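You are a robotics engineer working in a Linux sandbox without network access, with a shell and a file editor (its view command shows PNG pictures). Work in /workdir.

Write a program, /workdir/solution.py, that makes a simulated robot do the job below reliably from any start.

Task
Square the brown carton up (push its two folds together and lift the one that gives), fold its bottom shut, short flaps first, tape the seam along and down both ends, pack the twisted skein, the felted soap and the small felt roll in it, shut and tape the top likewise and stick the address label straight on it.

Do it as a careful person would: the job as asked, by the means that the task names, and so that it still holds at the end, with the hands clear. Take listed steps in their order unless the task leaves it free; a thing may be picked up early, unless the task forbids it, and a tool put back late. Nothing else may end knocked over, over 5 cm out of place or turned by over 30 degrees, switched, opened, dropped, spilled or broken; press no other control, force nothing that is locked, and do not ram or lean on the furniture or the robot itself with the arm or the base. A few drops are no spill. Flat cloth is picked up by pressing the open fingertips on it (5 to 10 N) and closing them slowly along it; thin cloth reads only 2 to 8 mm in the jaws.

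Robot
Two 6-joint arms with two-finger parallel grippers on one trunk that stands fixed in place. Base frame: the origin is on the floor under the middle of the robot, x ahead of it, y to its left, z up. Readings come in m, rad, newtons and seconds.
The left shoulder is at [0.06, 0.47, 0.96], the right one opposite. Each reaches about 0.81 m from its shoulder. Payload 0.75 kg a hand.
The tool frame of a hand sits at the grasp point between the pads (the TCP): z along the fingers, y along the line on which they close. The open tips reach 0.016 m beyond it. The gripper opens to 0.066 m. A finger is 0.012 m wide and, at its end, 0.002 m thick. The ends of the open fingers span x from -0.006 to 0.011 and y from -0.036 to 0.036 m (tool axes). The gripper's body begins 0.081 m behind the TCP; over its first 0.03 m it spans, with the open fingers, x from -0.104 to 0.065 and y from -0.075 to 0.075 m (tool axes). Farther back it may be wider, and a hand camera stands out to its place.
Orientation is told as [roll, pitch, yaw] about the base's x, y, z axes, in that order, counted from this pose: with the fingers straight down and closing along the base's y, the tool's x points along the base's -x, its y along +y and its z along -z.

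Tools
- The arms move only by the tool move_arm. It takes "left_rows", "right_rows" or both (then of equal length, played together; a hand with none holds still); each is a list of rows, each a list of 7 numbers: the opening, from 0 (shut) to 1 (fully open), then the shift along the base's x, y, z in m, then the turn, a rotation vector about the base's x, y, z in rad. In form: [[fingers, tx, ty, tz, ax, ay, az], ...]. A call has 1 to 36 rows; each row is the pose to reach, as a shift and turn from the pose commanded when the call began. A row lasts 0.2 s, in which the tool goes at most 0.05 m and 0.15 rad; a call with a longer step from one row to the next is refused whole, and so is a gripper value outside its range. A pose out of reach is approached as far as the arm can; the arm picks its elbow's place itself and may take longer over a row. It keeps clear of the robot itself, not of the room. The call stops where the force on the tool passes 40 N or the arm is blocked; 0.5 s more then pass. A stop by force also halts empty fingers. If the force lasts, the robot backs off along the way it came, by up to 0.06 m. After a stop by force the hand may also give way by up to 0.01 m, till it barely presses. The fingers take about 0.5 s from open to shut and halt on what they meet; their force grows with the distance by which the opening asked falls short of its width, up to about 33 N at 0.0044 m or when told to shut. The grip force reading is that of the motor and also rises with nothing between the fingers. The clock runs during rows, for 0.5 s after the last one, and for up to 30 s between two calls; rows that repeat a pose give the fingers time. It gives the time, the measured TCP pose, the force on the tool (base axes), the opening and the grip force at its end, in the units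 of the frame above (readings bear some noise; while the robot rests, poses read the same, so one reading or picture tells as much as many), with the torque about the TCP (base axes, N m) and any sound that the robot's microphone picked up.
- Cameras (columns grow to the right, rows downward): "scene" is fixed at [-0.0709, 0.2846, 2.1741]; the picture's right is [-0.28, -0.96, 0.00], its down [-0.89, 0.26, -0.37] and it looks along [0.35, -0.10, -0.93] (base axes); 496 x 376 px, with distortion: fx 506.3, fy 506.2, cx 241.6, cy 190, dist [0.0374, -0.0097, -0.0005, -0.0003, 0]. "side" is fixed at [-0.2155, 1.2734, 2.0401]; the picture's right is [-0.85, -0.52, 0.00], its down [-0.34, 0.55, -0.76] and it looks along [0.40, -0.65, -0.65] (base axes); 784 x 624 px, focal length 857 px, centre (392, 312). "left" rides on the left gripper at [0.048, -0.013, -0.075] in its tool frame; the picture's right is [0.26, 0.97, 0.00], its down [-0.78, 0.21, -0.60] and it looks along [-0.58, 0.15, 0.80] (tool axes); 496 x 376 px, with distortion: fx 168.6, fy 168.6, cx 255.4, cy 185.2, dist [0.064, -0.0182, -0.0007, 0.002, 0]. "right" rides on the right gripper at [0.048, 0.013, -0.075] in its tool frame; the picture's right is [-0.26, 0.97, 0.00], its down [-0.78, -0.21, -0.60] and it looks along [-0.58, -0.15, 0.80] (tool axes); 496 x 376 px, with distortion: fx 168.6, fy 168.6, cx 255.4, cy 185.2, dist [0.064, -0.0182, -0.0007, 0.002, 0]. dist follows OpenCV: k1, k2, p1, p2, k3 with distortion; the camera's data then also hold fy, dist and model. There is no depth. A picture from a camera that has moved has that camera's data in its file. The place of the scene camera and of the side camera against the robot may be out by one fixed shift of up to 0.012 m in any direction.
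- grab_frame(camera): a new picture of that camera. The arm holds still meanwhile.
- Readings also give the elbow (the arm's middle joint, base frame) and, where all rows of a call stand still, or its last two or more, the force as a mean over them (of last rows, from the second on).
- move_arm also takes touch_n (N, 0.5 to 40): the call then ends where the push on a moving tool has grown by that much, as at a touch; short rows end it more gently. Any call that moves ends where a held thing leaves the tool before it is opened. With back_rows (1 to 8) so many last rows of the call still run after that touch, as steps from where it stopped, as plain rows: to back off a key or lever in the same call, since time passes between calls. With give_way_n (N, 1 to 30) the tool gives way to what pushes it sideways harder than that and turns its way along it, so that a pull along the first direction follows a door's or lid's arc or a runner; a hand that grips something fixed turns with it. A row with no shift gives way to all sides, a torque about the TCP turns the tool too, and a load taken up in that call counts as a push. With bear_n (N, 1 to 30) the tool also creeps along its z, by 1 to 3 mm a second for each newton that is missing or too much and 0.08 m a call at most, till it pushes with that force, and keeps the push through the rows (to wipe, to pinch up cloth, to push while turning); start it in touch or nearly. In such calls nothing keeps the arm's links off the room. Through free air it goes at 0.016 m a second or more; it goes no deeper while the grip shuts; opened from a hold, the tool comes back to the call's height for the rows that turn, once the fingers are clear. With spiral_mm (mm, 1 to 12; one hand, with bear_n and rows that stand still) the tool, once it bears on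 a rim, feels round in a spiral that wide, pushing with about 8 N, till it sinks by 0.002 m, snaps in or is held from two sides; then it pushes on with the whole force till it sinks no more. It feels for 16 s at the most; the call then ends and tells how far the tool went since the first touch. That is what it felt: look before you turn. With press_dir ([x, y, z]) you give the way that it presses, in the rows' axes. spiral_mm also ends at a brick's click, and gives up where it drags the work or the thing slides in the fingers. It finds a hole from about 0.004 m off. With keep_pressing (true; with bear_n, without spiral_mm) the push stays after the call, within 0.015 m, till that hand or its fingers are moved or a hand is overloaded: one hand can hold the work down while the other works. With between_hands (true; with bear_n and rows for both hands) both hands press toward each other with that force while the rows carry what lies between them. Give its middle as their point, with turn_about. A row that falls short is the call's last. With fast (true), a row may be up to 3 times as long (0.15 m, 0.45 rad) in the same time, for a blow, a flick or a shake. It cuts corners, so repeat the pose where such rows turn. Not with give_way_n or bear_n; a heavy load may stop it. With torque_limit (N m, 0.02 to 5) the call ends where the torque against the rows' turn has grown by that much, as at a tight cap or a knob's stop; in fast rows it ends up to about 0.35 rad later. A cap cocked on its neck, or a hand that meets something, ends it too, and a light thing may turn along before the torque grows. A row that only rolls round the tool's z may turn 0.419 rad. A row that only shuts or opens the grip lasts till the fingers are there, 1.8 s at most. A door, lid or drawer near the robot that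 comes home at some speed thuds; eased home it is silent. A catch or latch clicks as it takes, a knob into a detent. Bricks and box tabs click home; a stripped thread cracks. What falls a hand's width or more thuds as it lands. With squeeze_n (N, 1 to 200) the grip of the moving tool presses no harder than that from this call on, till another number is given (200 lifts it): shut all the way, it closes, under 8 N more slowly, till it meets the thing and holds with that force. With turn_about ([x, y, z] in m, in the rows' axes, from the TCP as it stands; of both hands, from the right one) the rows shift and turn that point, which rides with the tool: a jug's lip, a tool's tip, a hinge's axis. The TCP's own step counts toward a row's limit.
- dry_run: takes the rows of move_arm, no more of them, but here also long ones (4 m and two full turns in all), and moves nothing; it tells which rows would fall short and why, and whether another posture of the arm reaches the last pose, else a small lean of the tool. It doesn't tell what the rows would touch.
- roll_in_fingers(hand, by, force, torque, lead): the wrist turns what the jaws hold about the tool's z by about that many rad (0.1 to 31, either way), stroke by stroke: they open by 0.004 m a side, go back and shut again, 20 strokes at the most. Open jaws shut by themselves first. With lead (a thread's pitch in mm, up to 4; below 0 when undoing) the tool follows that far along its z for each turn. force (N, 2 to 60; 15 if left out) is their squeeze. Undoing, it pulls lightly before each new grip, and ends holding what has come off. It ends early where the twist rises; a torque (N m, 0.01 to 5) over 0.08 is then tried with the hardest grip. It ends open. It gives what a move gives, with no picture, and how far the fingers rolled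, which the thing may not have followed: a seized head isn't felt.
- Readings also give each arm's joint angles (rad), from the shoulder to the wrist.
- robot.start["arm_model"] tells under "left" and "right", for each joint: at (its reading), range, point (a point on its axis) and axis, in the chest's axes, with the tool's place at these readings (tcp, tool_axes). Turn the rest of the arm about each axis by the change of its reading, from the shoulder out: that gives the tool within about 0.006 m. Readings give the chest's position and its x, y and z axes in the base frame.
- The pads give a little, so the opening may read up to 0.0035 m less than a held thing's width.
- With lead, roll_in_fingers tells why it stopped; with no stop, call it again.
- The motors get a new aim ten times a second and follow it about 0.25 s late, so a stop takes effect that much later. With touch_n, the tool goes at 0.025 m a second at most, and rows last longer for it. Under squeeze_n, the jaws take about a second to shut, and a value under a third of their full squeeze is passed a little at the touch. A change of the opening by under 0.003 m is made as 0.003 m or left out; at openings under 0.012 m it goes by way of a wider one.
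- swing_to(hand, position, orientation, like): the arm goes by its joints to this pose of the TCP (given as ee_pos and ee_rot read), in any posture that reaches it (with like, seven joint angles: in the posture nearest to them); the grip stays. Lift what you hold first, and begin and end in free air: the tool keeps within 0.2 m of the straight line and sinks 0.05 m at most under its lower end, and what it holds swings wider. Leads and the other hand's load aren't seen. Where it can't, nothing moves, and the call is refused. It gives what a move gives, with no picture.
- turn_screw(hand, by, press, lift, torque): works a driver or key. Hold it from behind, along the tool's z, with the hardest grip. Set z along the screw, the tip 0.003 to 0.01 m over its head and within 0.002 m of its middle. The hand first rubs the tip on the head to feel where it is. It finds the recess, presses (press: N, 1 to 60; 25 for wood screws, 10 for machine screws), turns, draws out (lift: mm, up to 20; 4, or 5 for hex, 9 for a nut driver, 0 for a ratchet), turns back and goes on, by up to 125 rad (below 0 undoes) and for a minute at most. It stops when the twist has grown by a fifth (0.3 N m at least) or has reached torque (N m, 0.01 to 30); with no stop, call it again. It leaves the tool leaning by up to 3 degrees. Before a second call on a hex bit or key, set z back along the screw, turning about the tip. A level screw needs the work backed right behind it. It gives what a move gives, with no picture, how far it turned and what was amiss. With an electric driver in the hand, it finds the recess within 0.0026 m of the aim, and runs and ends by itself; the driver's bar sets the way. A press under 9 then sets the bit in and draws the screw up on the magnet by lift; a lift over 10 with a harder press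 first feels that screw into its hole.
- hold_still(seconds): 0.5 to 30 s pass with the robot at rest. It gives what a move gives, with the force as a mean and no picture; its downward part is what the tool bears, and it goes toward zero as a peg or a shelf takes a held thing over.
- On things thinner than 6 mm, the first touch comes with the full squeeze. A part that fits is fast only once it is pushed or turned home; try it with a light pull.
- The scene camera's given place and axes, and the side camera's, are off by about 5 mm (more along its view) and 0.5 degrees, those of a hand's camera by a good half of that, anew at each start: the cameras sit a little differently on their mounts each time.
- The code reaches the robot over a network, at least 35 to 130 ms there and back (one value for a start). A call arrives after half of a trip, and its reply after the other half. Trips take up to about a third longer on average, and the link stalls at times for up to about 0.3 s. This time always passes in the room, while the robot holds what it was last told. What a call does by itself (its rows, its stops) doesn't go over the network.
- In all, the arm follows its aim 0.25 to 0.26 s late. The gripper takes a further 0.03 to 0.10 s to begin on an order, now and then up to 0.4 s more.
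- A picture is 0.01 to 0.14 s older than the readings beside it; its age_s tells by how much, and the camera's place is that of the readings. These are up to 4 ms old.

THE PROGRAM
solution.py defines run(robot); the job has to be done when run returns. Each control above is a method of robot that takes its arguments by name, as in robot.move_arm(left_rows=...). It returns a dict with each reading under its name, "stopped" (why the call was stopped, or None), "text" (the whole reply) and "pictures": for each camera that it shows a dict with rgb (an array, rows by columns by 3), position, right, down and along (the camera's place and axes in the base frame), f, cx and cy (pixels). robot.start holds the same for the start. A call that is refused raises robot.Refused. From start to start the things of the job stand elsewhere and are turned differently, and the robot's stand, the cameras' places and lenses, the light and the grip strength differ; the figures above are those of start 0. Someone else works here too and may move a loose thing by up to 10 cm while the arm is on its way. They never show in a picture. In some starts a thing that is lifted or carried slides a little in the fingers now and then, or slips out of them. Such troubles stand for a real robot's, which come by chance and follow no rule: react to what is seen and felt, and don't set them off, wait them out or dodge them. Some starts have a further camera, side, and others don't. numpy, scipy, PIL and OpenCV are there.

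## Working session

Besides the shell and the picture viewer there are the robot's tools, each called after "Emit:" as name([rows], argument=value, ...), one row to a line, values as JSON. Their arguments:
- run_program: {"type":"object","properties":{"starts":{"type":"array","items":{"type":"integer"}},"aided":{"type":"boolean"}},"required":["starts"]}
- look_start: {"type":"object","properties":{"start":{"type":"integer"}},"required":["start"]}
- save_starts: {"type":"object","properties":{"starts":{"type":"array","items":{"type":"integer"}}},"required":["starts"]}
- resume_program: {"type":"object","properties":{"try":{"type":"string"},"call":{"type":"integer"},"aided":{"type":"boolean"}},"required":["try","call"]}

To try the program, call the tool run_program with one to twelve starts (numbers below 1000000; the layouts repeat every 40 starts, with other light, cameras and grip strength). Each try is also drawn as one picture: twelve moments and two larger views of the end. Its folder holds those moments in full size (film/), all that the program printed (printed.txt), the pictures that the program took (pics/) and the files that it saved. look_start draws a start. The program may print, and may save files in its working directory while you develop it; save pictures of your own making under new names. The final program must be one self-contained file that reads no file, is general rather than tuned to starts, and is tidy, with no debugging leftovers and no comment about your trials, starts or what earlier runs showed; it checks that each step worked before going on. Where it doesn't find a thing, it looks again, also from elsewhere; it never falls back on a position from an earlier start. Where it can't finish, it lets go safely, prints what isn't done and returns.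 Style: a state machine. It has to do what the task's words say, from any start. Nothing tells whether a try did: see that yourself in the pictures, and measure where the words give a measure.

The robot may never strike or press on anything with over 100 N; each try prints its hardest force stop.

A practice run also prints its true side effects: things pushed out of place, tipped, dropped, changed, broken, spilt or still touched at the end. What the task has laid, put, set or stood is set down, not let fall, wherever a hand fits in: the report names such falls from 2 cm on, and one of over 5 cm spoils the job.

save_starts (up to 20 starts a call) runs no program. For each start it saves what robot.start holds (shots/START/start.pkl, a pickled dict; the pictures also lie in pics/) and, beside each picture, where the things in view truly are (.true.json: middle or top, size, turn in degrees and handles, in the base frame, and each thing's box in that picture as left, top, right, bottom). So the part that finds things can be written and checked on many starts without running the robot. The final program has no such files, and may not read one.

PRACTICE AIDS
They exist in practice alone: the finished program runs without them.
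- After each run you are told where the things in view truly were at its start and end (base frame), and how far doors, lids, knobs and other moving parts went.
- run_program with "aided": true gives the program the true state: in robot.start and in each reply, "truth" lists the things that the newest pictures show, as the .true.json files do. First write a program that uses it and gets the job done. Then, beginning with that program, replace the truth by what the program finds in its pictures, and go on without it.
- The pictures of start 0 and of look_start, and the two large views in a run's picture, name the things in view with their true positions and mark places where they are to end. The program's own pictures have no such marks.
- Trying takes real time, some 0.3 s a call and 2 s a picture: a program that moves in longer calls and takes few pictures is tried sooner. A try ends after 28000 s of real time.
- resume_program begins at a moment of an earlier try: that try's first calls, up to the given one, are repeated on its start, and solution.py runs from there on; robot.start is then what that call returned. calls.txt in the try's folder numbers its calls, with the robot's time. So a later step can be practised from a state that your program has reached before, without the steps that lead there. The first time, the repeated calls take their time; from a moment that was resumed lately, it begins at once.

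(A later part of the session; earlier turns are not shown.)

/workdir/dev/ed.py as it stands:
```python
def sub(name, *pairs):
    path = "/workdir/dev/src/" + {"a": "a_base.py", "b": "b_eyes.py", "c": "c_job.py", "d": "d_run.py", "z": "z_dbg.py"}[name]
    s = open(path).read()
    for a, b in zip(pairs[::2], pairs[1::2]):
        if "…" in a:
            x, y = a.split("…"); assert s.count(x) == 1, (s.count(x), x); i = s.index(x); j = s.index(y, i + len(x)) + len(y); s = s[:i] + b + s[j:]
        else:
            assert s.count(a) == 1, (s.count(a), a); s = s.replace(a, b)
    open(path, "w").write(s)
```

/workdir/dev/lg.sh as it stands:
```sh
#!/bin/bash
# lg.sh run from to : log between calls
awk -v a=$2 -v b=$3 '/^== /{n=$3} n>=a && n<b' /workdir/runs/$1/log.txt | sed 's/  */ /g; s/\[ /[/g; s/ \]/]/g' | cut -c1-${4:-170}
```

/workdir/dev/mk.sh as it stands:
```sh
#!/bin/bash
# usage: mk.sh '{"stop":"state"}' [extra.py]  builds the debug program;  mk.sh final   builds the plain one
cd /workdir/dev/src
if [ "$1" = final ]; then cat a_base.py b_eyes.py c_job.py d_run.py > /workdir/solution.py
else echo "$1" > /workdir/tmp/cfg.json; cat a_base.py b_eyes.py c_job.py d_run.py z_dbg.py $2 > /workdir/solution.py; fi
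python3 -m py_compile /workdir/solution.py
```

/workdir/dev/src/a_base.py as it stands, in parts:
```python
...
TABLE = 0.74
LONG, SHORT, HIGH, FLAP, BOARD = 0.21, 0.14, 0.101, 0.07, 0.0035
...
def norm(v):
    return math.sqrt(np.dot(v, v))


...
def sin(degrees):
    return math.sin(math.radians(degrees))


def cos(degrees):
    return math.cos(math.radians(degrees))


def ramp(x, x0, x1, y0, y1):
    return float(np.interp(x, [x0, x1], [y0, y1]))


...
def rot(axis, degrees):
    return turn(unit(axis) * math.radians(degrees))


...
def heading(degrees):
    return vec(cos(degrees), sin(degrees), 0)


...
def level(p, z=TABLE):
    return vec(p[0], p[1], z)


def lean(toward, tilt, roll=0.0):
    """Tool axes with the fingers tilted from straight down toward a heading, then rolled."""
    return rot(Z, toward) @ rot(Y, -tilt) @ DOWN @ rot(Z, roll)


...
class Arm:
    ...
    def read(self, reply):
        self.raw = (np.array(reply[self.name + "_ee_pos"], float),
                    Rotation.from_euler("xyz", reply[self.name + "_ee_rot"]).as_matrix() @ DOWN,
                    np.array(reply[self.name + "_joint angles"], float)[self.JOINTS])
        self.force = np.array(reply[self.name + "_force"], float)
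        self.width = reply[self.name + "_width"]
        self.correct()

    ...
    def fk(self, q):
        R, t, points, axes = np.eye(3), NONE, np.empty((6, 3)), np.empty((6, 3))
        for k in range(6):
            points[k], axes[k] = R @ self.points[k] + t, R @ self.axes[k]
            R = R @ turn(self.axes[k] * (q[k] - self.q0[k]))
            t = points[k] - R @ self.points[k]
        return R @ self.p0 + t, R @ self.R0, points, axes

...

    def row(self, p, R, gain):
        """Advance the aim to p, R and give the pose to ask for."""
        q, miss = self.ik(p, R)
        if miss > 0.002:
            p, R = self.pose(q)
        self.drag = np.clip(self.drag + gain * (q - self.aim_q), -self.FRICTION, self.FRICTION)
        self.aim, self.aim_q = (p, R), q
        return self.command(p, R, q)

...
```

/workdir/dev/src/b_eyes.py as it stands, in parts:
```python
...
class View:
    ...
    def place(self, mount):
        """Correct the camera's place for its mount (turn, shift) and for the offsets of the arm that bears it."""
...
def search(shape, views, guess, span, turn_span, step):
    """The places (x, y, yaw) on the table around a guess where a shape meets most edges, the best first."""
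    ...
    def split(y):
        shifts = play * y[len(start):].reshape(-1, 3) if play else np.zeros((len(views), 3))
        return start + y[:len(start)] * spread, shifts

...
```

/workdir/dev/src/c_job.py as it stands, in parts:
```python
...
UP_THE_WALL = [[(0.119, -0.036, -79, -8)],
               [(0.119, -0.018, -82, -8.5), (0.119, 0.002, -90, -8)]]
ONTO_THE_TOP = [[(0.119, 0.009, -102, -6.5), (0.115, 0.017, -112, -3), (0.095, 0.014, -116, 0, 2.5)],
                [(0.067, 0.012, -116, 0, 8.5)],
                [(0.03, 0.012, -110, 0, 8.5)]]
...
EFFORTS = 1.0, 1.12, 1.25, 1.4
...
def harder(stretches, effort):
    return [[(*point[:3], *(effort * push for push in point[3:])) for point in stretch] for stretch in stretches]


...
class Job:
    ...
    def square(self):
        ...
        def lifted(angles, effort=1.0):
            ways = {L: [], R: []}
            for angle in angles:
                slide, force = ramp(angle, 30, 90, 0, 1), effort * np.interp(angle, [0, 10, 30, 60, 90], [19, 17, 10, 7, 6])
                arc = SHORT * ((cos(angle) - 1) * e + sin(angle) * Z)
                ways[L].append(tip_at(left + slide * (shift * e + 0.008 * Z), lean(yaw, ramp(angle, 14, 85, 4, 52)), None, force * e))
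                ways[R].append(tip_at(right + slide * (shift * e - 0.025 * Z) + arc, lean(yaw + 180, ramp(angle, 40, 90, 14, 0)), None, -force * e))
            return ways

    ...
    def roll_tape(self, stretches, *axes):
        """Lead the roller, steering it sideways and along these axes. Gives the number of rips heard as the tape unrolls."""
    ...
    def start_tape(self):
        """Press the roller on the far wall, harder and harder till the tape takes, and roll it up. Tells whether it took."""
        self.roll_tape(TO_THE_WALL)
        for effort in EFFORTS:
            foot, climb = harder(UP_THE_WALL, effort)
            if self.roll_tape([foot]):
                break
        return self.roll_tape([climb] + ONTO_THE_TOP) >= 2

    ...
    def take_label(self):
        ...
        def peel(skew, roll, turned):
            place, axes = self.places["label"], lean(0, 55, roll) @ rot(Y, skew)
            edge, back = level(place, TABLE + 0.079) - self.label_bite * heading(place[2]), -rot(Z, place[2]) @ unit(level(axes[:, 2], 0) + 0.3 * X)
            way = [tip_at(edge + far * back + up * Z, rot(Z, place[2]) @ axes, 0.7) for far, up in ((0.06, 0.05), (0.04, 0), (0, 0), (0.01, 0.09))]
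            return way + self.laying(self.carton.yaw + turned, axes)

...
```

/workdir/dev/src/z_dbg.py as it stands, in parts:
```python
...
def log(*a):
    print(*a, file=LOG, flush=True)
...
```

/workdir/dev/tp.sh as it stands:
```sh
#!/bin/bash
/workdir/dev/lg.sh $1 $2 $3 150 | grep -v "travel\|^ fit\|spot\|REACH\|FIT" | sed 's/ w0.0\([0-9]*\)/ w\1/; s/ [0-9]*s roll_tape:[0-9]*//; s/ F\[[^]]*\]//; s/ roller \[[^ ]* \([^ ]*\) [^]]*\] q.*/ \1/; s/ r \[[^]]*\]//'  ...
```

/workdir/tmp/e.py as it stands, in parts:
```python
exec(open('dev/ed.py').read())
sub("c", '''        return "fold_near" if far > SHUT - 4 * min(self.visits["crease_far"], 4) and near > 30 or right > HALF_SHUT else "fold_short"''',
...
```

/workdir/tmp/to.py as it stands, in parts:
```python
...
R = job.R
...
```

View /workdir/tmp/a.png

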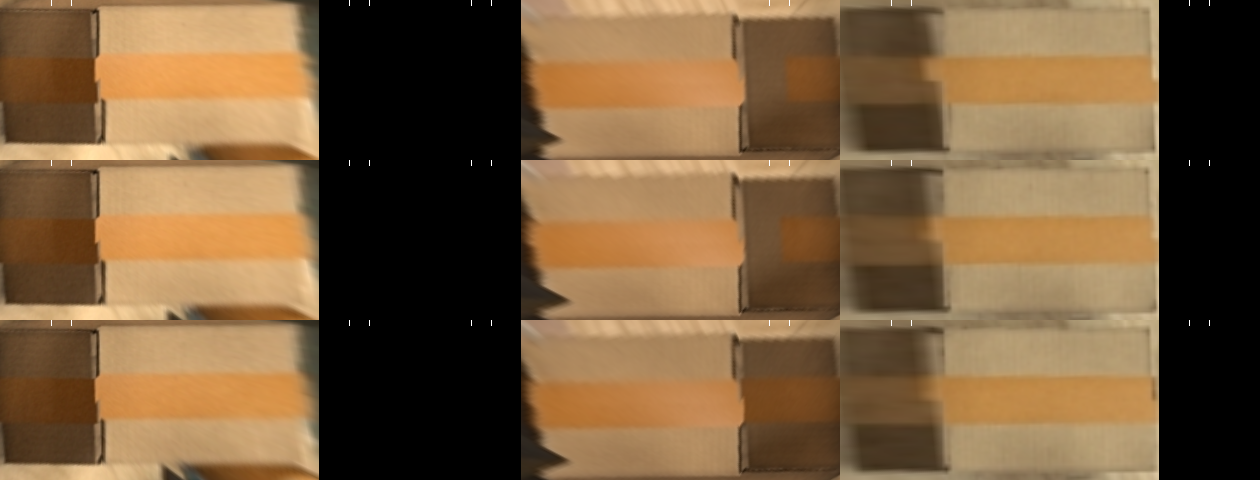

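```bash
cd /workdir; python3 - <<'E'
exec(open('dev/ed.py').read())
sub("a", '''    def row(self, p, R, gain):''', '''    def hardest(self, direction):
        """The push that takes the command as far from the tool as the robot allows without calling it blocked."""
        at, _, points, axes = self.fk(self.q)
        levers = np.cross(axes, at - points)
        return 0.072 / norm(self.GIVE * (levers @ direction) @ levers)

    def row(self, p, R, gain):''')
sub("c", "                slide, force = ramp(angle, 30, 90, 0, 1), effort * np.interp(angle, [0, 10, 30, 60, 90], [19, 17, 10, 7, 6])\n                arc = SHORT * ((cos(angle) - 1) * e + sin(angle) * Z)",
"                force = min(effort * np.interp(angle, [0, 10, 30, 60, 90], [19, 17, 10, 7, 6]), L.hardest(e), R.hardest(e))\n                slide, arc = ramp(angle, 30, 90, 0, 1), SHORT * ((cos(angle) - 1) * e + sin(angle) * Z)")
E
dev/mk.sh '{"max":8,"lines":2,"peek":["roll_tape"],"stop":"put_gun"}'
```

```text
(no output)
```

Emit:
resume_program(try="138_start82", call=414, aided=true)

```text
start 82: the program ran to its end; ended at 797 s after 69 calls; force stops 0; side effects: order gun is still touched; picture: runs/139_start82/film.png
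truly, at the start (base frame, m): brown carton middle [0.379, 0.138, 0.742], turned -82.0 degrees; twisted skein middle [0.294, 0.369, 0.758], turned -112.0 degrees; brown carton inside top [0.335, 0.131, 0.813], turned -82.0 degrees; felted soap middle [0.41, 0.369, 0.756], turned 144.0 degrees; small felt roll middle [0.497, 0.365, 0.759], turned -94.0 degrees; address label middle [0.541, -0.487, 0.815], turned -92.0 degrees; leaflet middle [0.634, 0.27, 0.887], turned -90.0 degrees; brown carton left top flap middle [0.456, 0.184, 0.748], turned to 0.0 degrees (shut 90.0, open 0.0); brown carton left wall middle [0.374, 0.172, 0.748], turned to 2.0 degrees (shut 90.0, open 0.0); brown carton front top flap middle [0.464, 0.149, 0.742], turned to 0.0 degrees (shut 90.0, open 0.0); brown carton left bottom flap middle [0.292, 0.161, 0.748], turned to 0.0 degrees (shut 90.0, open 0.0); brown carton back bottom flap middle [0.312, -0.013, 0.751], turned to 0.0 degrees (shut 90.0, open 0.0); brown carton back wall middle [0.398, -0.001, 0.751], turned to 178.0 degrees (shut 90.0, open 0.0); brown carton front bottom flap middle [0.293, 0.126, 0.742], turned to 0.0 degrees (shut 90.0, open 0.0); bobbin winder plug middle [0.752, 0.31, 0.995], turned 90.0 degrees; brown carton back top flap middle [0.483, 0.011, 0.751], turned to 0.0 degrees (shut 90.0, open 0.0)
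truly, at the end (base frame, m): brown carton middle [0.36, -0.048, 0.792], turned 153.0 degrees; twisted skein middle [0.347, -0.011, 0.766], turned -32.0 degrees; brown carton inside top [0.392, 0.016, 0.748], turned 153.0 degrees; felted soap middle [0.385, 0.054, 0.762], turned 153.0 degrees; small felt roll middle [0.359, 0.023, 0.789], turned -28.0 degrees; address label middle [0.541, -0.487, 0.815], turned -92.0 degrees; teal tape gun middle [0.256, 0.087, 1.093], turned -35.0 degrees; brown carton back top flap middle [0.402, 0.051, 0.843], turned to 90.3 degrees (shut 90.0, open 0.0); brown carton back wall middle [0.418, 0.083, 0.792], turned to 92.7 degrees (shut 90.0, open 0.0); brown carton left top flap middle [0.452, -0.016, 0.839], turned to 90.0 degrees (shut 90.0, open 0.0); brown carton front top flap middle [0.376, -0.017, 0.843], turned to 90.2 degrees (shut 90.0, open 0.0); brown carton back bottom flap middle [0.402, 0.051, 0.742], turned to 90.0 degrees (shut 90.0, open 0.0); brown carton left wall middle [0.484, -0.031, 0.792], turned to 87.3 degrees (shut 90.0, open 0.0); leaflet middle [0.634, 0.27, 0.887], turned -90.0 degrees; brown carton right wall middle [0.294, 0.065, 0.792], turned to 87.3 degrees (shut 90.0, open 0.0); brown carton left bottom flap middle [0.452, -0.016, 0.745], turned to 89.7 degrees (shut 90.0, open 0.0)
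truly, parts that move: brown carton left top flap turns from 90 (shut) to 0 (open) degrees: 0 at the start, -1.8 to 157.2 on the way, 90 at the end; brown carton left wall turns from 90 (shut) to 0 (open) degrees: 2 at the start, 2 to 135 on the way, 87.3 at the end; brown carton front top flap turns from 90 (shut) to 0 (open) degrees: 0 at the start, -35.4 to 90.4 on the way, 90.2 at the end; brown carton left bottom flap turns from 90 (shut) to 0 (open) degrees: 0 at the start, -1.7 to 105.5 on the way, 89.7 at the end; brown carton back bottom flap turns from 90 (shut) to 0 (open) degrees: 0 at the start, -1.2 to 90.3 on the way, 90 at the end; brown carton back wall turns from 90 (shut) to 0 (open) degrees: 178 at the start, 45 to 178 on the way, 92.7 at the end; brown carton front bottom flap turns from 90 (shut) to 0 (open) degrees: 0 at the start, -4.3 to 90.5 on the way, 90 at the end; brown carton back top flap turns from 90 (shut) to 0 (open) degrees: 0 at the start, -35.5 to 90.4 on the way, 90.3 at the end
resumed 138_start82/state414.key tape 0.002
tape@414 put_gun@460 -> put_gun
```

```bash
cd /workdir; grep -v "travel\|held" runs/139_start82/log.txt | sed 's/  */ /g; s/W[0-9].* c \[/c[/; s/ F\[[^]]*\]//; s/roll_tape:[0-9]*//' | cut -c1-150 | head -48
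```

```text
== tape 414
 choose right [] [ 0.6 0.4 1.1 0.4 0.8 -0.7] 0.40
 [417 731s ] r [ 0.532 -0.04 1.071] e[-2 1 3] r1 w0.0217 T0.25 g22
 c[0.36, -0.05, 0.792] 153 t90 ROLLER [140. 4. 41.] psi -97 err [1. 1. 3.] axis 0.4 0.0
 [418 735s ] r [ 0.575 -0.061 0.983] e[2 0 1] r0 w0.0217 T0.16 g22
 c[0.36, -0.05, 0.792] 153 t90 ROLLER [138. 4. -38.] psi -82 err [ 2. -0. 3.] axis 0.9 0.0
 rips0
 [420 737s ] r [ 0.551 -0.043 0.969] e[-12 13 -10] r4 w0.0222 T0.72 g22
 heard rip
 c[0.36, -0.05, 0.792] 153 t90 ROLLER [116. 5. -55.] psi -84 err [-9. 3. 7.] axis 4.3 0.0
 rips1
 [422 738s ] r [ 0.544 -0.036 0.988] e[-12 15 -12] r5 w0.023 T0.77 g22
 c[0.36, -0.05, 0.792] 153 t90 ROLLER [115. 7. -39.] psi -86 err [-7. 2. 7.] axis 5.3 0.3
 [423 740s ] r [ 0.521 -0.024 1.016] e[-13 16 -10] r5 w0.023 T0.45 g22
 c[0.36, -0.05, 0.792] 153 t90 ROLLER [115. 10. -14.] psi -94 err [-9. 2. 5.] axis 5.1 0.4
 [425 743s ] r [ 0.486 -0.012 1.033] e[-14 11 -3] r4 w0.023 T0.30 g22
 c[0.36, -0.05, 0.792] 153 t90 ROLLER [111. 10. 3.] psi -104 err [-6. -2. 3.] axis 5.1 -0.2
 [426 744s ] r [ 0.462 -0.003 1.036] e[-7 4 -5] r1 w0.022 T0.19 g22
 c[0.36, -0.05, 0.792] 153 t90 ROLLER [109. 6. 8.] psi -111 err [ 3. -5. 6.] axis 4.8 0.5
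 [427 746s ] r [ 0.446 -0. 1.026] e[ 6 -8 -9] r1 w0.022 T0.19 g22
 c[0.36, -0.05, 0.792] 153 t90 ROLLER [112. -2. 3.] psi -117 err [ 4. -5. 7.] axis 4.4 2.1
 [429 748s ] r [0.432 0.003 1.022] e[ 19 -15 -12] r4 w0.0225 T0.63 g22
 heard snap, rip
 c[0.36, -0.05, 0.792] 153 t90 ROLLER [112. -7. 4.] psi -122 err [-13. 2. -1.] axis 1.5 2.1
 [431 750s ] r [0.407 0.037 1.034] e[ 9 8 -4] r3 w0.025 T0.63 g22
 heard rip
 c[0.36, -0.05, 0.792] 153 t90 ROLLER [66. 10. 12.] psi -119 err [-23. 13. -2.] axis 1.4 2.5
 rips2
 [432 753s tape:1907] l [0.363 0.136 0.895] e[ 1 -1 -1] r0 w0.0525
 choose left [90.0] [0.5 0.7 1.3 0.8 1.3 2.9] 0.15
 [435 764s steady:1895] l [0.424 0.051 0.858] e[-2 -1 1] r1 w0.0
 [436 766s steady:1896] l [0.423 0.054 0.842] e[-3 1 -3] r1 w0.0
 [438 767s ] r [0.38 0.041 1.04 ] e[9 0 0] r3 w0.025 T0.47 g22
 heard rip
 c[0.359, -0.049, 0.792] 153 t90 ROLLER [17. 7. 11.] psi -112 err [-2. -1. 3.] axis 1.9 0.3
 [439 769s ] r [0.339 0.061 1.035] e[10 -1 -2] r4 w0.025 T0.61 g22
 heard rip, rip
 c[0.359, -0.049, 0.792] 153 t90 ROLLER [-7. 5. 11.] psi -118 err [-4. 1. 2.] axis 2.2 1.1
 [441 772s ] r [0.283 0.087 1.022] e[ 8 -1 -4] r3 w0.025 T0.51 g22
 heard rip
 c[0.359, -0.049, 0.792] 153 t90 ROLLER [-40. 2. 11.] psi -127 err [-5. 2. 1.] axis 1.9 1.7
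 [442 775s ] r [0.238 0.108 1.005] e[ 7 -1 -6] r3 w0.025 T0.45 g22
 heard rip
 c[0.359, -0.049, 0.792] 153 t90 ROLLER [-62. 2. 10.] psi -137 err [-6. 0. 0.] axis 1.6 1.8
 [444 778s ] r [0.192 0.133 0.98 ] e[ 7 0 -7] r3 w0.025 T0.42 g22
 heard rip, rip
 c[0.359, -0.049, 0.792] 153 t90 ROLLER [-88. 3. 11.] psi -147 err [-7. 1. -2.] axis 1.0 2.1
 [445 780s ] r [0.147 0.155 0.953] e[ 4 1 -6] r2 w0.0225 T0.50 g22
```

```bash
cd /workdir; cat > dev/tstat.py <<'E'
import glob, re, sys
for d in sorted(sum((glob.glob(f"/workdir/runs/{r}_start*") for r in sys.argv[1:]), [])):
    for part in open(d + "/log.txt").read().split("== ")[1:]:
        if not part.startswith("tape"): continue
        out, g = [], re.search(r" g(\d+)", part)
        for line in part.split("\n"):
            m = re.search(r"roll_tape.* e\[ *(\S+) +(\S+) +(\S+)\].* T(\S+)", line)
            if m: out.append(f"{float(m[4])*10:.0f}")
            elif "heard" in line and out: out[-1] += "".join({"rip": "r", "snap": "S"}.get(w.strip(), "?") for w in line.split("heard")[1].split(","))
            elif "steady" in line and out[-1] != "|": out.append("|")
            elif "tear_tape" in line: out.append("T")
        h = re.findall(r"held (\S+)", part)
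        print(d.split("/")[-1].replace("start", ""), part.split()[1], g and g[1], h[0], " ".join(out), h[-1])
E
python3 dev/tstat.py 132 137 138
```

```text
132_25 159 33 39/-0 1 8r 6r 2r 6r 5r | 4rr 4rrr 5rr 5 6 8 9r 7r 7r TS 40/2
132_25 429 33 43/-0 2 8r 5rr 2 8r 7r | 6rr 5rrr 5r 5 8 9r 10 8r 8rSr TS 45/4
132_30 159 26 35/0 2 7r 5 2 5r 5r | 6rr 4rrr 5rr 5 5 7 8r 7r 7r TS 36/8
132_30 436 26 39/-0 1 6 7r 6r 1 4r 4r | 5rr 4rrr 5rr 6 6 9r 9 9r 8rSr TS 44/7
132_32 179 25 35/0 2 8 9r 6r 2r 2r 4r | 5rr 3rrr 5rr 5 5 7 9r 8 8r TS 27/9
132_32 453 25 36/0 2 7 9r 5r 2r 3r 3r | 3rr 4rrr 5rr 5 6 9 9r 10r 9rSr TS 36/9
132_34 164 22 30/-0 1 5 8r 5r 2rr 4r 4r | 2rr 3rrr 5rr 5 6 8 9r 9 9r TS 23/10
132_34 435 22 41/-0 2 8r 5r 1 7r 5r | 5rr 4rr 5rr 4 7 8 8r 7r 8r TS 44/6
132_35 161 33 34/-0 2 7r 5r 2 8r 7r | 4rr 4rrr 5r 6 6 7r 9 7r 8r TS 30/5
132_35 432 33 41/0 2 9r 6rr 1 8r 5r | 6rr 5rr 6rr 5 5 7r 9 8r 8rSr TS 43/3
132_36 225 33 37/-0 2 5 5 7 6 2 3 4 2 T 38/-1
132_36 250 32 35/-0 2 4 4 4 7 1 4 4 3 T 35/-1
132_36 395 33 36/0 2 8r 6r 3 5r 5r | 5rr 4rrr 5rr 4 5 9r 9 7r 8r TS 38/3
132_36 671 33 41/0 2 8r 6r 2 5r 5r | 5rr 5rr 5rr 4 6 8r 9 7r 7rSr TS 43/3
137_38 184 33 35/0 1 8r 6r 1r 5 6r | 5rr 5rr 5rr 6 6 8r 9 7r 8r TS 36/5
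137_38 461 33 40/0 2 8rSr 6Srr 2 8r 6r | 6rr 6rr 5rr 6r 8 8 10 8r 7rSr TS 44/4
137_40 201 22 31/0 2 7 10r 5r 2r 5 6r | 5rr 4rr 5r 6 6 7 9r 8 9r TS 29/10
137_40 475 22 36/0 1 8r 6 1 7Sr 6r | 2rr 5rrr 5rr 4 6 8 8r 7r 8rSr TS 36/9
137_40 545 23 37/-0 1 8 9r 6Srr 1 8r 6r | 3rr 5rrr 5rr 5 8 8 9r 7r 8rSr TS 36/10
137_41 157 29 36/-0 2 8r 5r 2 4r 4r | 3rr 3rrr 5rr 4 6 7 10r 6r 7r TS 38/2
137_41 453 28 41/0 2 8r 5r 2 4r 5r | 5rr 5rr 6rr 4 6 8 9r 7r 8r TS 43/3
137_42 147 33 37/0 1 9r 6r 2r 6 5rr | 4rr 4rrr 5rr 6 6 10r 10 8r 8r TS 37/6
137_42 417 33 36/-0 1 9r 6rr 1 9r 6r | 3rr 4rrr 5rr 4 7 8r 11 7r 8r TS 37/3
137_43 146 33 42/0 1 9r 6rr 1 8r 6r | 4rr 4rrr 6rr 6 7r 9 11 7r 7r TS 42/4
137_43 426 33 43/1 1 9 12rSr 7r 2 8r 4r | 5 4Srr 6rr 8r 8 10 11 10r 9rSr TS 22/8
137_43 501 34 40/0 3 8r 5r 2 8r 5r | 3rr 4rrr 6rr 7 8r 9 11 8r 8rSr TS 46/5
137_53 220 20 23/-0 2 8 8 10 12 7rr 2r 4r 4r | 4rr 14/-1
137_53 285 20 25/-0 2 7 8 10 11 8rr 2r 3r 4r | 1rr 3rr 6rr 6 6 7 9 7 7 4 11 10 11 11 11 4 11 10 12 12 12 4 10 10 12 13 13 T 53/15
137_53 401 20 23/-0 1 7 8 10 12 6rr 1rr 3r 3r | 5rr 15/-1
137_53 467 20 24/-0 2 7r 4 3rr 3r 4r | 3rr 3rr 6rr 5 6r 5 7 7 7 5 7 6 9 9r 9r TS 18/14
137_53 761 20 37/0 2 7 10rSr 6SrSrr 3r 5r 5r | 5rr 5rrr 6rr 5 5 7 8 8r 8Sr TS 27/11
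138_56 186 33 43/-0 1 8r 6r 2 8r 6r | 6rrr 4rrr 5r 6 7 8r 10 7r 8r TS 43/3
138_56 447 32 43/-0 2 8r 6r 1 8r 7r | 6rr 3rrr 6rr 5 8 9r 10 8r 8r TS 44/3
138_81 165 30 37/0 2 8r 6r 2 6r 6rr | 6rr 5rr 5rr 5 7 8 10r 7r 7r TS 39/4
138_81 428 30 41/-0 2 8r 6r 2 8r 6r | 5rr 5rrr 5rr 4 7 8 11r 8r 8rSr TS 44/7
138_82 148 22 36/0 1 7 8r 5r 2 5r 6rr | 6rr 4rr 5rr 4 6 9 9r 8 9r TS 30/9
138_82 414 22 40/0 1 8r 7 2 7Sr 7r | 7rr 4rrr 4rr 6r 7 8 10 8r 8rSr TS 40/10
138_82 486 22 41/0 1 8r 5 0 7Sr 6r | 6rr 4rr 5rr 5 7 8r 9 8r 8rSr TS 41/9
138_82 558 22 40/0 1 8r 5 1 7r 8r | 6rr 5rrr 5rr 5 7 8r 10 8r 8rSr TS 41/9
138_83 148 33 42/0 2 9r 6r 2 8r 6r | 6rr 4rrr 5rr 6 8 9r 10 7r 7r TS 42/3
138_83 416 33 43/-0 1 9r 6r 1r 8 7r | 4rr 4rr 6rr 6 7 8r 10 7r 8rSr TS 42/3
```

```bash
cd /workdir; python3 - <<'E'
exec(open('dev/ed.py').read())
sub("c", """            foot, climb = harder(UP_THE_WALL, effort)
            if self.roll_tape([foot]):
                break
        return self.roll_tape([climb] + ONTO_THE_TOP) >= 2""", """            if self.roll_tape(harder(UP_THE_WALL[:1], effort)):
                break
        return self.roll_tape(harder(UP_THE_WALL[1:], max(effort, EFFORTS[1])) + ONTO_THE_TOP) >= 2""")
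E
dev/lg.sh 138_start83 471 504 170
```

```text
== take_label 471
 choose right [-60.0, 90.0, 180.0] [1. 0.5 2.1 -0.6 1.7 -2.4] 3.70
 [472 792s travel:528] r [0.252 -0.371 0.87] e[-1 0 1] r1 F[3 4 -5] w0.0461
 spot label [0.295 -0.439 -25.232] 0.85 err [-4. 4.] -0
 [475 793s reach_for:1275] r [0.257 -0.388 0.821] e[-1 0 2] r1 F[1 2 2] w0.0461
 label off [2. 3. -1.] q0.74
 [477 794s settle:409] r [0.259 -0.388 0.816] e[1 0 -3] r1 F[0 1 1] w0.0461
 [478 795s settle:409] r [0.258 -0.387 0.819] e[0 1 0] r0 F[0 -1 -4] w0.0461
 label off [1. 3. -1.] q0.74
 [480 797s take_label:2109] r [0.269 -0.423 0.818] e[0 1 0] r0 F[4 3 -5] w0.0461
 [481 798s jaws:398] r [0.268 -0.423 0.817] e[-1 1 -1] r1 F[1 4 -4] w0.0078
 [482 800s jaws:398] r [0.27 -0.425 0.818] e[1 -1 0] r0 F[2 2 -4] w0.0653
 [483 801s let_go:1555] r [0.269 -0.389 0.852] e[0 1 0] r0 F[0 0 -4] w0.0653
== take_label 483
 choose right [-60.0, 90.0, 180.0] [1. 0.5 2.1 -0.5 1.7 -2.4] 3.76
 [484 803s travel:528] r [0.249 -0.365 0.869] e[1 1 0] r0 F[0 0 -4] w0.0464
 spot label [0.295 -0.439 -25.544] 0.85 err [-3. 3.] -1
 [487 804s reach_for:1275] r [0.253 -0.386 0.819] e[0 0 0] r0 F[0 1 2] w0.0464
 label off [2. 3. -1.] q0.73
 label off [1. 2. -2.] q0.75
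 [490 806s take_label:2109] r [0.264 -0.421 0.817] e[-1 1 0] r0 F[2 4 -4] w0.0464
 [491 808s jaws:398] r [0.263 -0.421 0.816] e[-2 1 -1] r1 F[1 4 -3] w0.0064
 [492 809s jaws:398] r [0.264 -0.422 0.817] e[0 -1 0] r0 F[1 0 -4] w0.0655
 [493 811s let_go:1555] r [0.264 -0.388 0.851] e[-1 0 -1] r0 F[0 -1 -4] w0.0655
== take_label 493
 choose right [-60.0, 90.0, 180.0] [1. 0.5 2.1 -0.5 1.8 -2.4] 3.73
 [494 812s travel:528] r [0.244 -0.363 0.868] e[0 1 -1] r0 F[1 0 -5] w0.0467
 spot label [0.294 -0.439 -25.607] 0.84 err [-4. 3.] -1
 [497 813s reach_for:1275] r [0.248 -0.384 0.821] e[0 -1 2] r0 F[0 1 2] w0.0467
 label off [3. 5. -1.] q0.74
 [499 814s settle:409] r [0.249 -0.382 0.817] e[0 1 -2] r0 F[-1 -3 4] w0.0467
 [500 815s settle:409] r [0.248 -0.383 0.818] e[0 0 -1] r0 F[3 2 -5] w0.0467
 label off [2. 5. -1.] q0.74
 [502 817s take_label:2109] r [0.26 -0.416 0.819] e[0 0 0] r0 F[2 4 -6] w0.0467
 [503 818s jaws:398] r [0.263 -0.417 0.824] e[2 -1 6] r2 F[1 2 10] w0.0003
 [504 821s take_label:2115] r [0.255 -0.413 0.908] e[0 -1 -1] r0 F[1 2 -4] w0.0003
```

```bash
cd /workdir; for d in runs/1[23]*_start*; do awk -v d=${d#runs/} '/^== /{s=$2} s=="take_label" && /choose/{c=$3 $4 $5 " " $NF} s=="take_label" && /jaws/ && c{print d, c, $NF; c=""}' $d/log.txt 2>/dev/null; done | sed 's/\.0,/,/g; s/start//' | paste - - - | cut -c1-200
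```

```text
123_15 [-30,90,180.0] 2.22 w0.0015	123_16 [-15,-90,0.0] 1.55 w0.001	123_24 [-60,90,180.0] 2.47 w0.0003
123_33 [-30,-90,0.0] 1.77 w0.0004	123_37 [0,-90,0.0] 0.57 w0.0	123_37 [0,-90,0.0] 0.53 w0.0
123_37 [0,-90,0.0] 0.53 w0.0	123_37 [0,-90,0.0] 0.53 w0.0	123_37 [0,-90,0.0] 0.52 w0.0
123_37 [0,-90,0.0] 0.53 w0.0	123_37 [0,-90,0.0] 0.52 w0.0	124_37 [0,-90,0.0] 0.57 w0.0
125_37 [0,-90,0.0] 0.57 w0.0	125_37 [0,-90,0.0] 0.47 w0.0	125_37 [0,-90,0.0] 0.47 w0.0013
125_37 [-15,-90,0.0] 0.43 w0.0	126_37 [0,-90,0.0] 0.57 w0.0002	128_31 [0,-90,0.0] 0.48 w0.0
129_20 [0,-90,0.0] 0.88 w0.0	129_27 [30,-90,180.0] 1.53 w0.0	129_28 [15,-90,180.0] 1.49 w0.0
129_29 [0,-90,0.0] 0.68 w0.0	130_23 [30,-90,180.0] 1.32 w0.0	130_23 [-30,90,180.0] 1.33 w0.0
130_23 [-30,90,180.0] 1.60 w0.0	130_23 [-30,90,180.0] 1.38 w0.0088	130_23 [-30,90,180.0] 1.37 w0.0078
131_23 [30,-90,180.0] 1.62 w0.0002	132_25 [0,-90,0.0] 0.69 w0.0	132_30 [15,90,0.0] 0.53 w0.0001
132_32 [0,90,0.0] 0.58 w0.0003	132_34 [0,-90,0.0] 0.76 w0.0027	132_34 [0,-90,0.0] 0.61 w0.0001
132_35 [0,-90,0.0] 0.69 w0.0	132_36 [0,-90,0.0] 0.66 w0.0003	137_38 [0,-90,0.0] 0.47 w0.0
137_38 [0,-90,0.0] 0.41 w0.0	137_38 [0,-90,0.0] 0.50 w0.0	137_40 [0,90,0.0] 1.17 w0.0004
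137_41 [0,-90,0.0] 0.55 w0.0	137_41 [0,-90,0.0] 0.55 w0.0002	137_42 [0,90,0.0] 1.16 w0.0
137_43 [-60,90,180.0] 3.76 w0.0003	137_53 [15,90,0.0] 0.47 w0.0001	138_56 [0,90,0.0] 1.48 w0.0
138_81 [0,-90,0.0] 0.65 w0.0001	138_82 [0,-90,0.0] 1.47 w0.0003	138_83 [-60,90,180.0] 3.70 w0.0078
138_83 [-60,90,180.0] 3.76 w0.0064	138_83 [-60,90,180.0] 3.73 w0.0003	
```

```bash
cd /workdir; python3 - <<'E'
exec(open('dev/ed.py').read())
sub("c", """            place, axes = self.places["label"], lean(0, 55, roll) @ rot(Y, skew)
            edge, back = level(place, TABLE + 0.079) - self.label_bite * heading(place[2]),""", """            place, axes, bite = self.places["label"], lean(0, 55, roll) @ rot(Y, skew), self.label_bite + ramp(abs(skew), 30, 60, 0, 0.005)
            edge, back = level(place, TABLE + 0.079) - bite * heading(place[2]),""")
E
dev/mk.sh '{"max":8,"lines":2}'
```

```text
(no output)
```

Emit:
run_program(starts=[79,93,80,84,85,86,87,88], aided=true)

```text
start 79: the program ran to its end; ended at 316 s after 186 calls; force stops 0; side effects: none; picture: runs/140_start79/film.png
truly, at the start (base frame, m): brown carton middle [0.406, 0.053, 0.742], turned -56.0 degrees; twisted skein middle [0.296, 0.317, 0.758], turned -104.0 degrees; brown carton inside top [0.368, 0.028, 0.813], turned -56.0 degrees; felted soap middle [0.416, 0.236, 0.756], turned -125.0 degrees; small felt roll middle [0.421, 0.444, 0.759], turned 57.0 degrees; address label middle [0.359, -0.468, 0.815], turned -77.0 degrees; leaflet middle [0.63, 0.286, 0.887], turned -88.0 degrees; brown carton front bottom flap middle [0.334, 0.005, 0.742], turned to 0.0 degrees (shut 90.0, open 0.0); brown carton back bottom flap middle [0.411, -0.111, 0.751], turned to 0.0 degrees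 (shut 90.0, open 0.0); brown carton left bottom flap middle [0.317, 0.037, 0.748], turned to 0.0 degrees (shut 90.0, open 0.0); brown carton back wall middle [0.483, -0.064, 0.751], turned to 178.0 degrees (shut 90.0, open 0.0); brown carton left wall middle [0.386, 0.082, 0.748], turned to 2.0 degrees (shut 90.0, open 0.0); brown carton front top flap middle [0.477, 0.101, 0.742], turned to 0.0 degrees (shut 90.0, open 0.0); brown carton left top flap middle [0.455, 0.128, 0.748], turned to 0.0 degrees (shut 90.0, open 0.0); brown carton back top flap middle [0.555, -0.016, 0.751], turned to 0.0 degrees (shut 90.0, open 0.0); teal tape gun middle [0.51, -0.267, 0.769], turned 10.0 degrees
truly, at the end (base frame, m): brown carton middle [0.394, 0.044, 0.742], turned -66.0 degrees; twisted skein middle [0.311, 0.314, 0.758], turned -155.0 degrees; brown carton inside top [0.354, 0.026, 0.813], turned -66.0 degrees; felted soap middle [0.411, 0.285, 0.756], turned -156.0 degrees; small felt roll middle [0.421, 0.444, 0.759], turned 57.0 degrees; address label middle [0.359, -0.468, 0.815], turned -77.0 degrees; brown carton back bottom flap middle [0.372, -0.118, 0.76], turned to 0.3 degrees (shut 90.0, open 0.0); brown carton right bottom flap middle [0.39, -0.149, 0.749], turned to 0.0 degrees (shut 90.0, open 0.0); brown carton left wall middle [0.38, 0.077, 0.753], turned to 6.2 degrees (shut 90.0, open 0.0); brown carton left bottom flap middle [0.305, 0.043, 0.753], turned to 0.1 degrees (shut 90.0, open 0.0); brown carton front bottom flap middle [0.315, 0.009, 0.742], turned to 0.1 degrees (shut 90.0, open 0.0); brown carton left top flap middle [0.455, 0.11, 0.753], turned to -0.0 degrees (shut 90.0, open 0.0); brown carton back wall middle [0.451, -0.083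, 0.761], turned to 173.8 degrees (shut 90.0, open 0.0); brown carton front top flap middle [0.473, 0.079, 0.742], turned to 0.4 degrees (shut 90.0, open 0.0); teal tape gun middle [0.511, -0.27, 0.769], turned 8.0 degrees; brown carton back top flap middle [0.53, -0.048, 0.761], turned to 0.2 degrees (shut 90.0, open 0.0)
truly, parts that move: brown carton front bottom flap turns from 90 (shut) to 0 (open) degrees: 0 at the start, 0 to 0.2 on the way, 0.1 at the end; brown carton back bottom flap turns from 90 (shut) to 0 (open) degrees: 0 at the start, 0 to 0.3 on the way, 0.3 at the end; brown carton left bottom flap turns from 90 (shut) to 0 (open) degrees: 0 at the start, 0 to 0.1 on the way, 0.1 at the end; brown carton back wall turns from 90 (shut) to 0 (open) degrees: 178 at the start, 108.1 to 178 on the way, 173.8 at the end; brown carton left wall turns from 90 (shut) to 0 (open) degrees: 2 at the start, 2 to 71.9 on the way, 6.2 at the end; brown carton front top flap turns from 90 (shut) to 0 (open) degrees: 0 at the start, 0 to 1 on the way, 0.4 at the end; brown carton left top flap turns from 90 (shut) to 0 (open) degrees: 0 at the start, 0 to 0 on the way, -0 at the end; brown carton back top flap turns from 90 (shut) to 0 (open) degrees: 0 at the start, 0 to 0.2 on the way, 0.2 at the end
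square: left hand out of reach, approached as far as the arm can: row 4 (row 4: the arm can't take that pose from this posture; short by 0.005 m and 0.035 rad)
  OFF 123 jaws:404 left q [ 0.78  0.45  2.2   0.94  0.14 -1.2 ] aim [ 0.77  0.45  2.22  1.35  0.13 -1.63]
square: left hand out of reach, approached as far as the arm can: row 4 (row 4: the arm can't take that pose from this posture; short by 0.006 m and 0.017 rad)
  OFF 173 jaws:404 left q [ 0.81  0.48  2.15  0.71  0.13 -0.95] aim [ 0.81  0.48  2.16  1.07  0.12 -1.3 ]
survey@0 make_room@31 clear@31 make_room@43 slide@43 inspect_lying@49 make_room@53 clear@53 make_room@65 square@65 inspect_lying@81 make_room@85 square@85 inspect_lying@101 make_room@105 square@105 recover@120 inspect_lying@125 make_room@129 square@129 inspect_lying@145 flatten@149 inspect_lying@151 make_room@155 square@155 recover@170 inspect_lying@176 flatten@180 inspect_lying@182 make_room@186 -> make_room

start 93: the program ran to its end; ended at 912 s after 533 calls; force stops 0; side effects: none; picture: runs/140_start93/film.png
truly, at the start (base frame, m): brown carton middle [0.443, 0.173, 0.742], turned -70.0 degrees; twisted skein middle [0.484, 0.596, 0.758], turned 59.0 degrees; brown carton inside top [0.401, 0.158, 0.813], turned -70.0 degrees; felted soap middle [0.47, 0.378, 0.756], turned 27.0 degrees; small felt roll middle [0.594, 0.383, 0.759], turned -94.0 degrees; address label middle [0.596, -0.326, 0.815], turned -115.0 degrees; brown carton back bottom flap middle [0.411, 0.012, 0.751], turned to 0.0 degrees (shut 90.0, open 0.0); brown carton front bottom flap middle [0.362, 0.143, 0.742], turned to 0.0 degrees (shut 90.0, open 0.0); brown carton left bottom flap middle [0.353, 0.177, 0.748], turned to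 0.0 degrees (shut 90.0, open 0.0); brown carton left wall middle [0.431, 0.206, 0.748], turned to 2.0 degrees (shut 90.0, open 0.0); brown carton back wall middle [0.492, 0.042, 0.751], turned to 178.0 degrees (shut 90.0, open 0.0); brown carton left top flap middle [0.508, 0.235, 0.748], turned to 0.0 degrees (shut 90.0, open 0.0); brown carton front top flap middle [0.524, 0.203, 0.742], turned to 0.0 degrees (shut 90.0, open 0.0); brown carton back top flap middle [0.573, 0.072, 0.751], turned to 0.0 degrees (shut 90.0, open 0.0); leaflet middle [0.716, 0.388, 0.887], turned -86.0 degrees; teal tape gun middle [0.591, -0.128, 0.769], turned 9.0 degrees
truly, at the end (base frame, m): brown carton middle [0.383, -0.018, 0.792], turned 153.0 degrees; twisted skein middle [0.37, 0.018, 0.766], turned 151.0 degrees; brown carton inside top [0.415, 0.046, 0.748], turned 153.0 degrees; felted soap middle [0.409, 0.083, 0.762], turned 154.0 degrees; small felt roll middle [0.384, 0.052, 0.789], turned -26.0 degrees; address label middle [0.391, 0.03, 0.845], turned -116.0 degrees; brown carton front top flap middle [0.399, 0.013, 0.843], turned to 90.3 degrees (shut 90.0, open 0.0); brown carton right top flap middle [0.35, 0.08, 0.839], turned to 90.0 degrees (shut 90.0, open 0.0); brown carton back top flap middle [0.426, 0.081, 0.843], turned to 90.3 degrees (shut 90.0, open 0.0); brown carton left top flap middle [0.476, 0.014, 0.838], turned to 91.7 degrees (shut 90.0, open 0.0); brown carton back wall middle [0.442, 0.113, 0.792], turned to 92.6 degrees (shut 90.0, open 0.0); brown carton right wall middle [0.317, 0.095, 0.792], turned to 87.4 degrees (shut 90.0, open 0.0); brown carton left wall middle [0.508, 0.0, 0.792], turned to 87.4 degrees (shut 90.0, open 0.0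); brown carton front bottom flap middle [0.399, 0.013, 0.742], turned to 90.0 degrees (shut 90.0, open 0.0); brown carton back bottom flap middle [0.426, 0.081, 0.742], turned to 90.0 degrees (shut 90.0, open 0.0); brown carton left bottom flap middle [0.476, 0.014, 0.745], turned to 89.7 degrees (shut 90.0, open 0.0)
truly, parts that move: brown carton back bottom flap turns from 90 (shut) to 0 (open) degrees: 0 at the start, -1.6 to 90.4 on the way, 90 at the end; brown carton front bottom flap turns from 90 (shut) to 0 (open) degrees: 0 at the start, -5.2 to 90.9 on the way, 90 at the end; brown carton left bottom flap turns from 90 (shut) to 0 (open) degrees: 0 at the start, -1.9 to 110 on the way, 89.7 at the end; brown carton left wall turns from 90 (shut) to 0 (open) degrees: 2 at the start, 2 to 135 on the way, 87.4 at the end; brown carton back wall turns from 90 (shut) to 0 (open) degrees: 178 at the start, 45 to 178 on the way, 92.6 at the end; brown carton left top flap turns from 90 (shut) to 0 (open) degrees: 0 at the start, -3.8 to 161.1 on the way, 91.7 at the end; brown carton front top flap turns from 90 (shut) to 0 (open) degrees: 0 at the start, -35.1 to 90.4 on the way, 90.3 at the end; brown carton back top flap turns from 90 (shut) to 0 (open) degrees: 0 at the start, -35.7 to 90.4 on the way, 90.3 at the end
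  choose right [0.17, 47.889, 12.0] [ 0.8  1.1  0.6  0.   1.3 -0. ] 3.61
  REACH square:1516 right short 0.012 to [ 0.468 -0.054  0.873] q [ 0.79  1.    0.58  0.    1.57 -1.11]
  REACH square:1518 right short 0.015 to [ 0.46  -0.051  0.891] q [ 0.81  0.97  0.58  0.    1.6  -1.1 ]
survey@0 make_room@31 slide@31 inspect_lying@37 make_room@41 square@41 inspect_lying@63 stand_up@67 short@81 crease_far@100 near@114 right@137 left@143 take_gun@150 right_gun@158 tape@163 put_gun@200 check_tape@205 tip_over@213 set_upright@227 spread@241 pick@253 stow@263 pick@276 stow@288 pick@301 stow@314 pick@325 gather@331 short@343 crease_far@368 near@382 right@405 left@411 take_gun@418 right_gun@426 tape@432 put_gun@469 check_tape@474 take_label@485 stick_label@499 press_label@520 -> done

start 80: the program ran to its end; ended at 969 s after 545 calls; force stops 0; side effects: none; picture: runs/140_start80/film.png
truly, at the start (base frame, m): brown carton middle [0.495, 0.122, 0.742], turned -85.0 degrees; twisted skein middle [0.518, 0.535, 0.758], turned 175.0 degrees; brown carton inside top [0.451, 0.119, 0.813], turned -85.0 degrees; felted soap middle [0.387, 0.399, 0.756], turned 102.0 degrees; small felt roll middle [0.475, 0.335, 0.759], turned -74.0 degrees; address label middle [0.499, -0.385, 0.815], turned -81.0 degrees; brown carton back bottom flap middle [0.421, -0.024, 0.751], turned to 0.0 degrees (shut 90.0, open 0.0); leaflet middle [0.71, 0.42, 0.887], turned -88.0 degrees; brown carton front bottom flap middle [0.409, 0.115, 0.742], turned to 0.0 degrees (shut 90.0, open 0.0); brown carton left wall middle [0.492, 0.157, 0.748], turned to 2.0 degrees (shut 90.0, open 0.0); brown carton back wall middle [0.507, -0.017, 0.751], turned to 178.0 degrees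 (shut 90.0, open 0.0); brown carton left bottom flap middle [0.41, 0.15, 0.748], turned to 0.0 degrees (shut 90.0, open 0.0); brown carton left top flap middle [0.574, 0.164, 0.748], turned to 0.0 degrees (shut 90.0, open 0.0); brown carton front top flap middle [0.581, 0.13, 0.742], turned to 0.0 degrees (shut 90.0, open 0.0); teal tape gun middle [0.531, -0.195, 0.769], turned -3.0 degrees; brown carton back top flap middle [0.593, -0.01, 0.751], turned to 0.0 degrees (shut 90.0, open 0.0)
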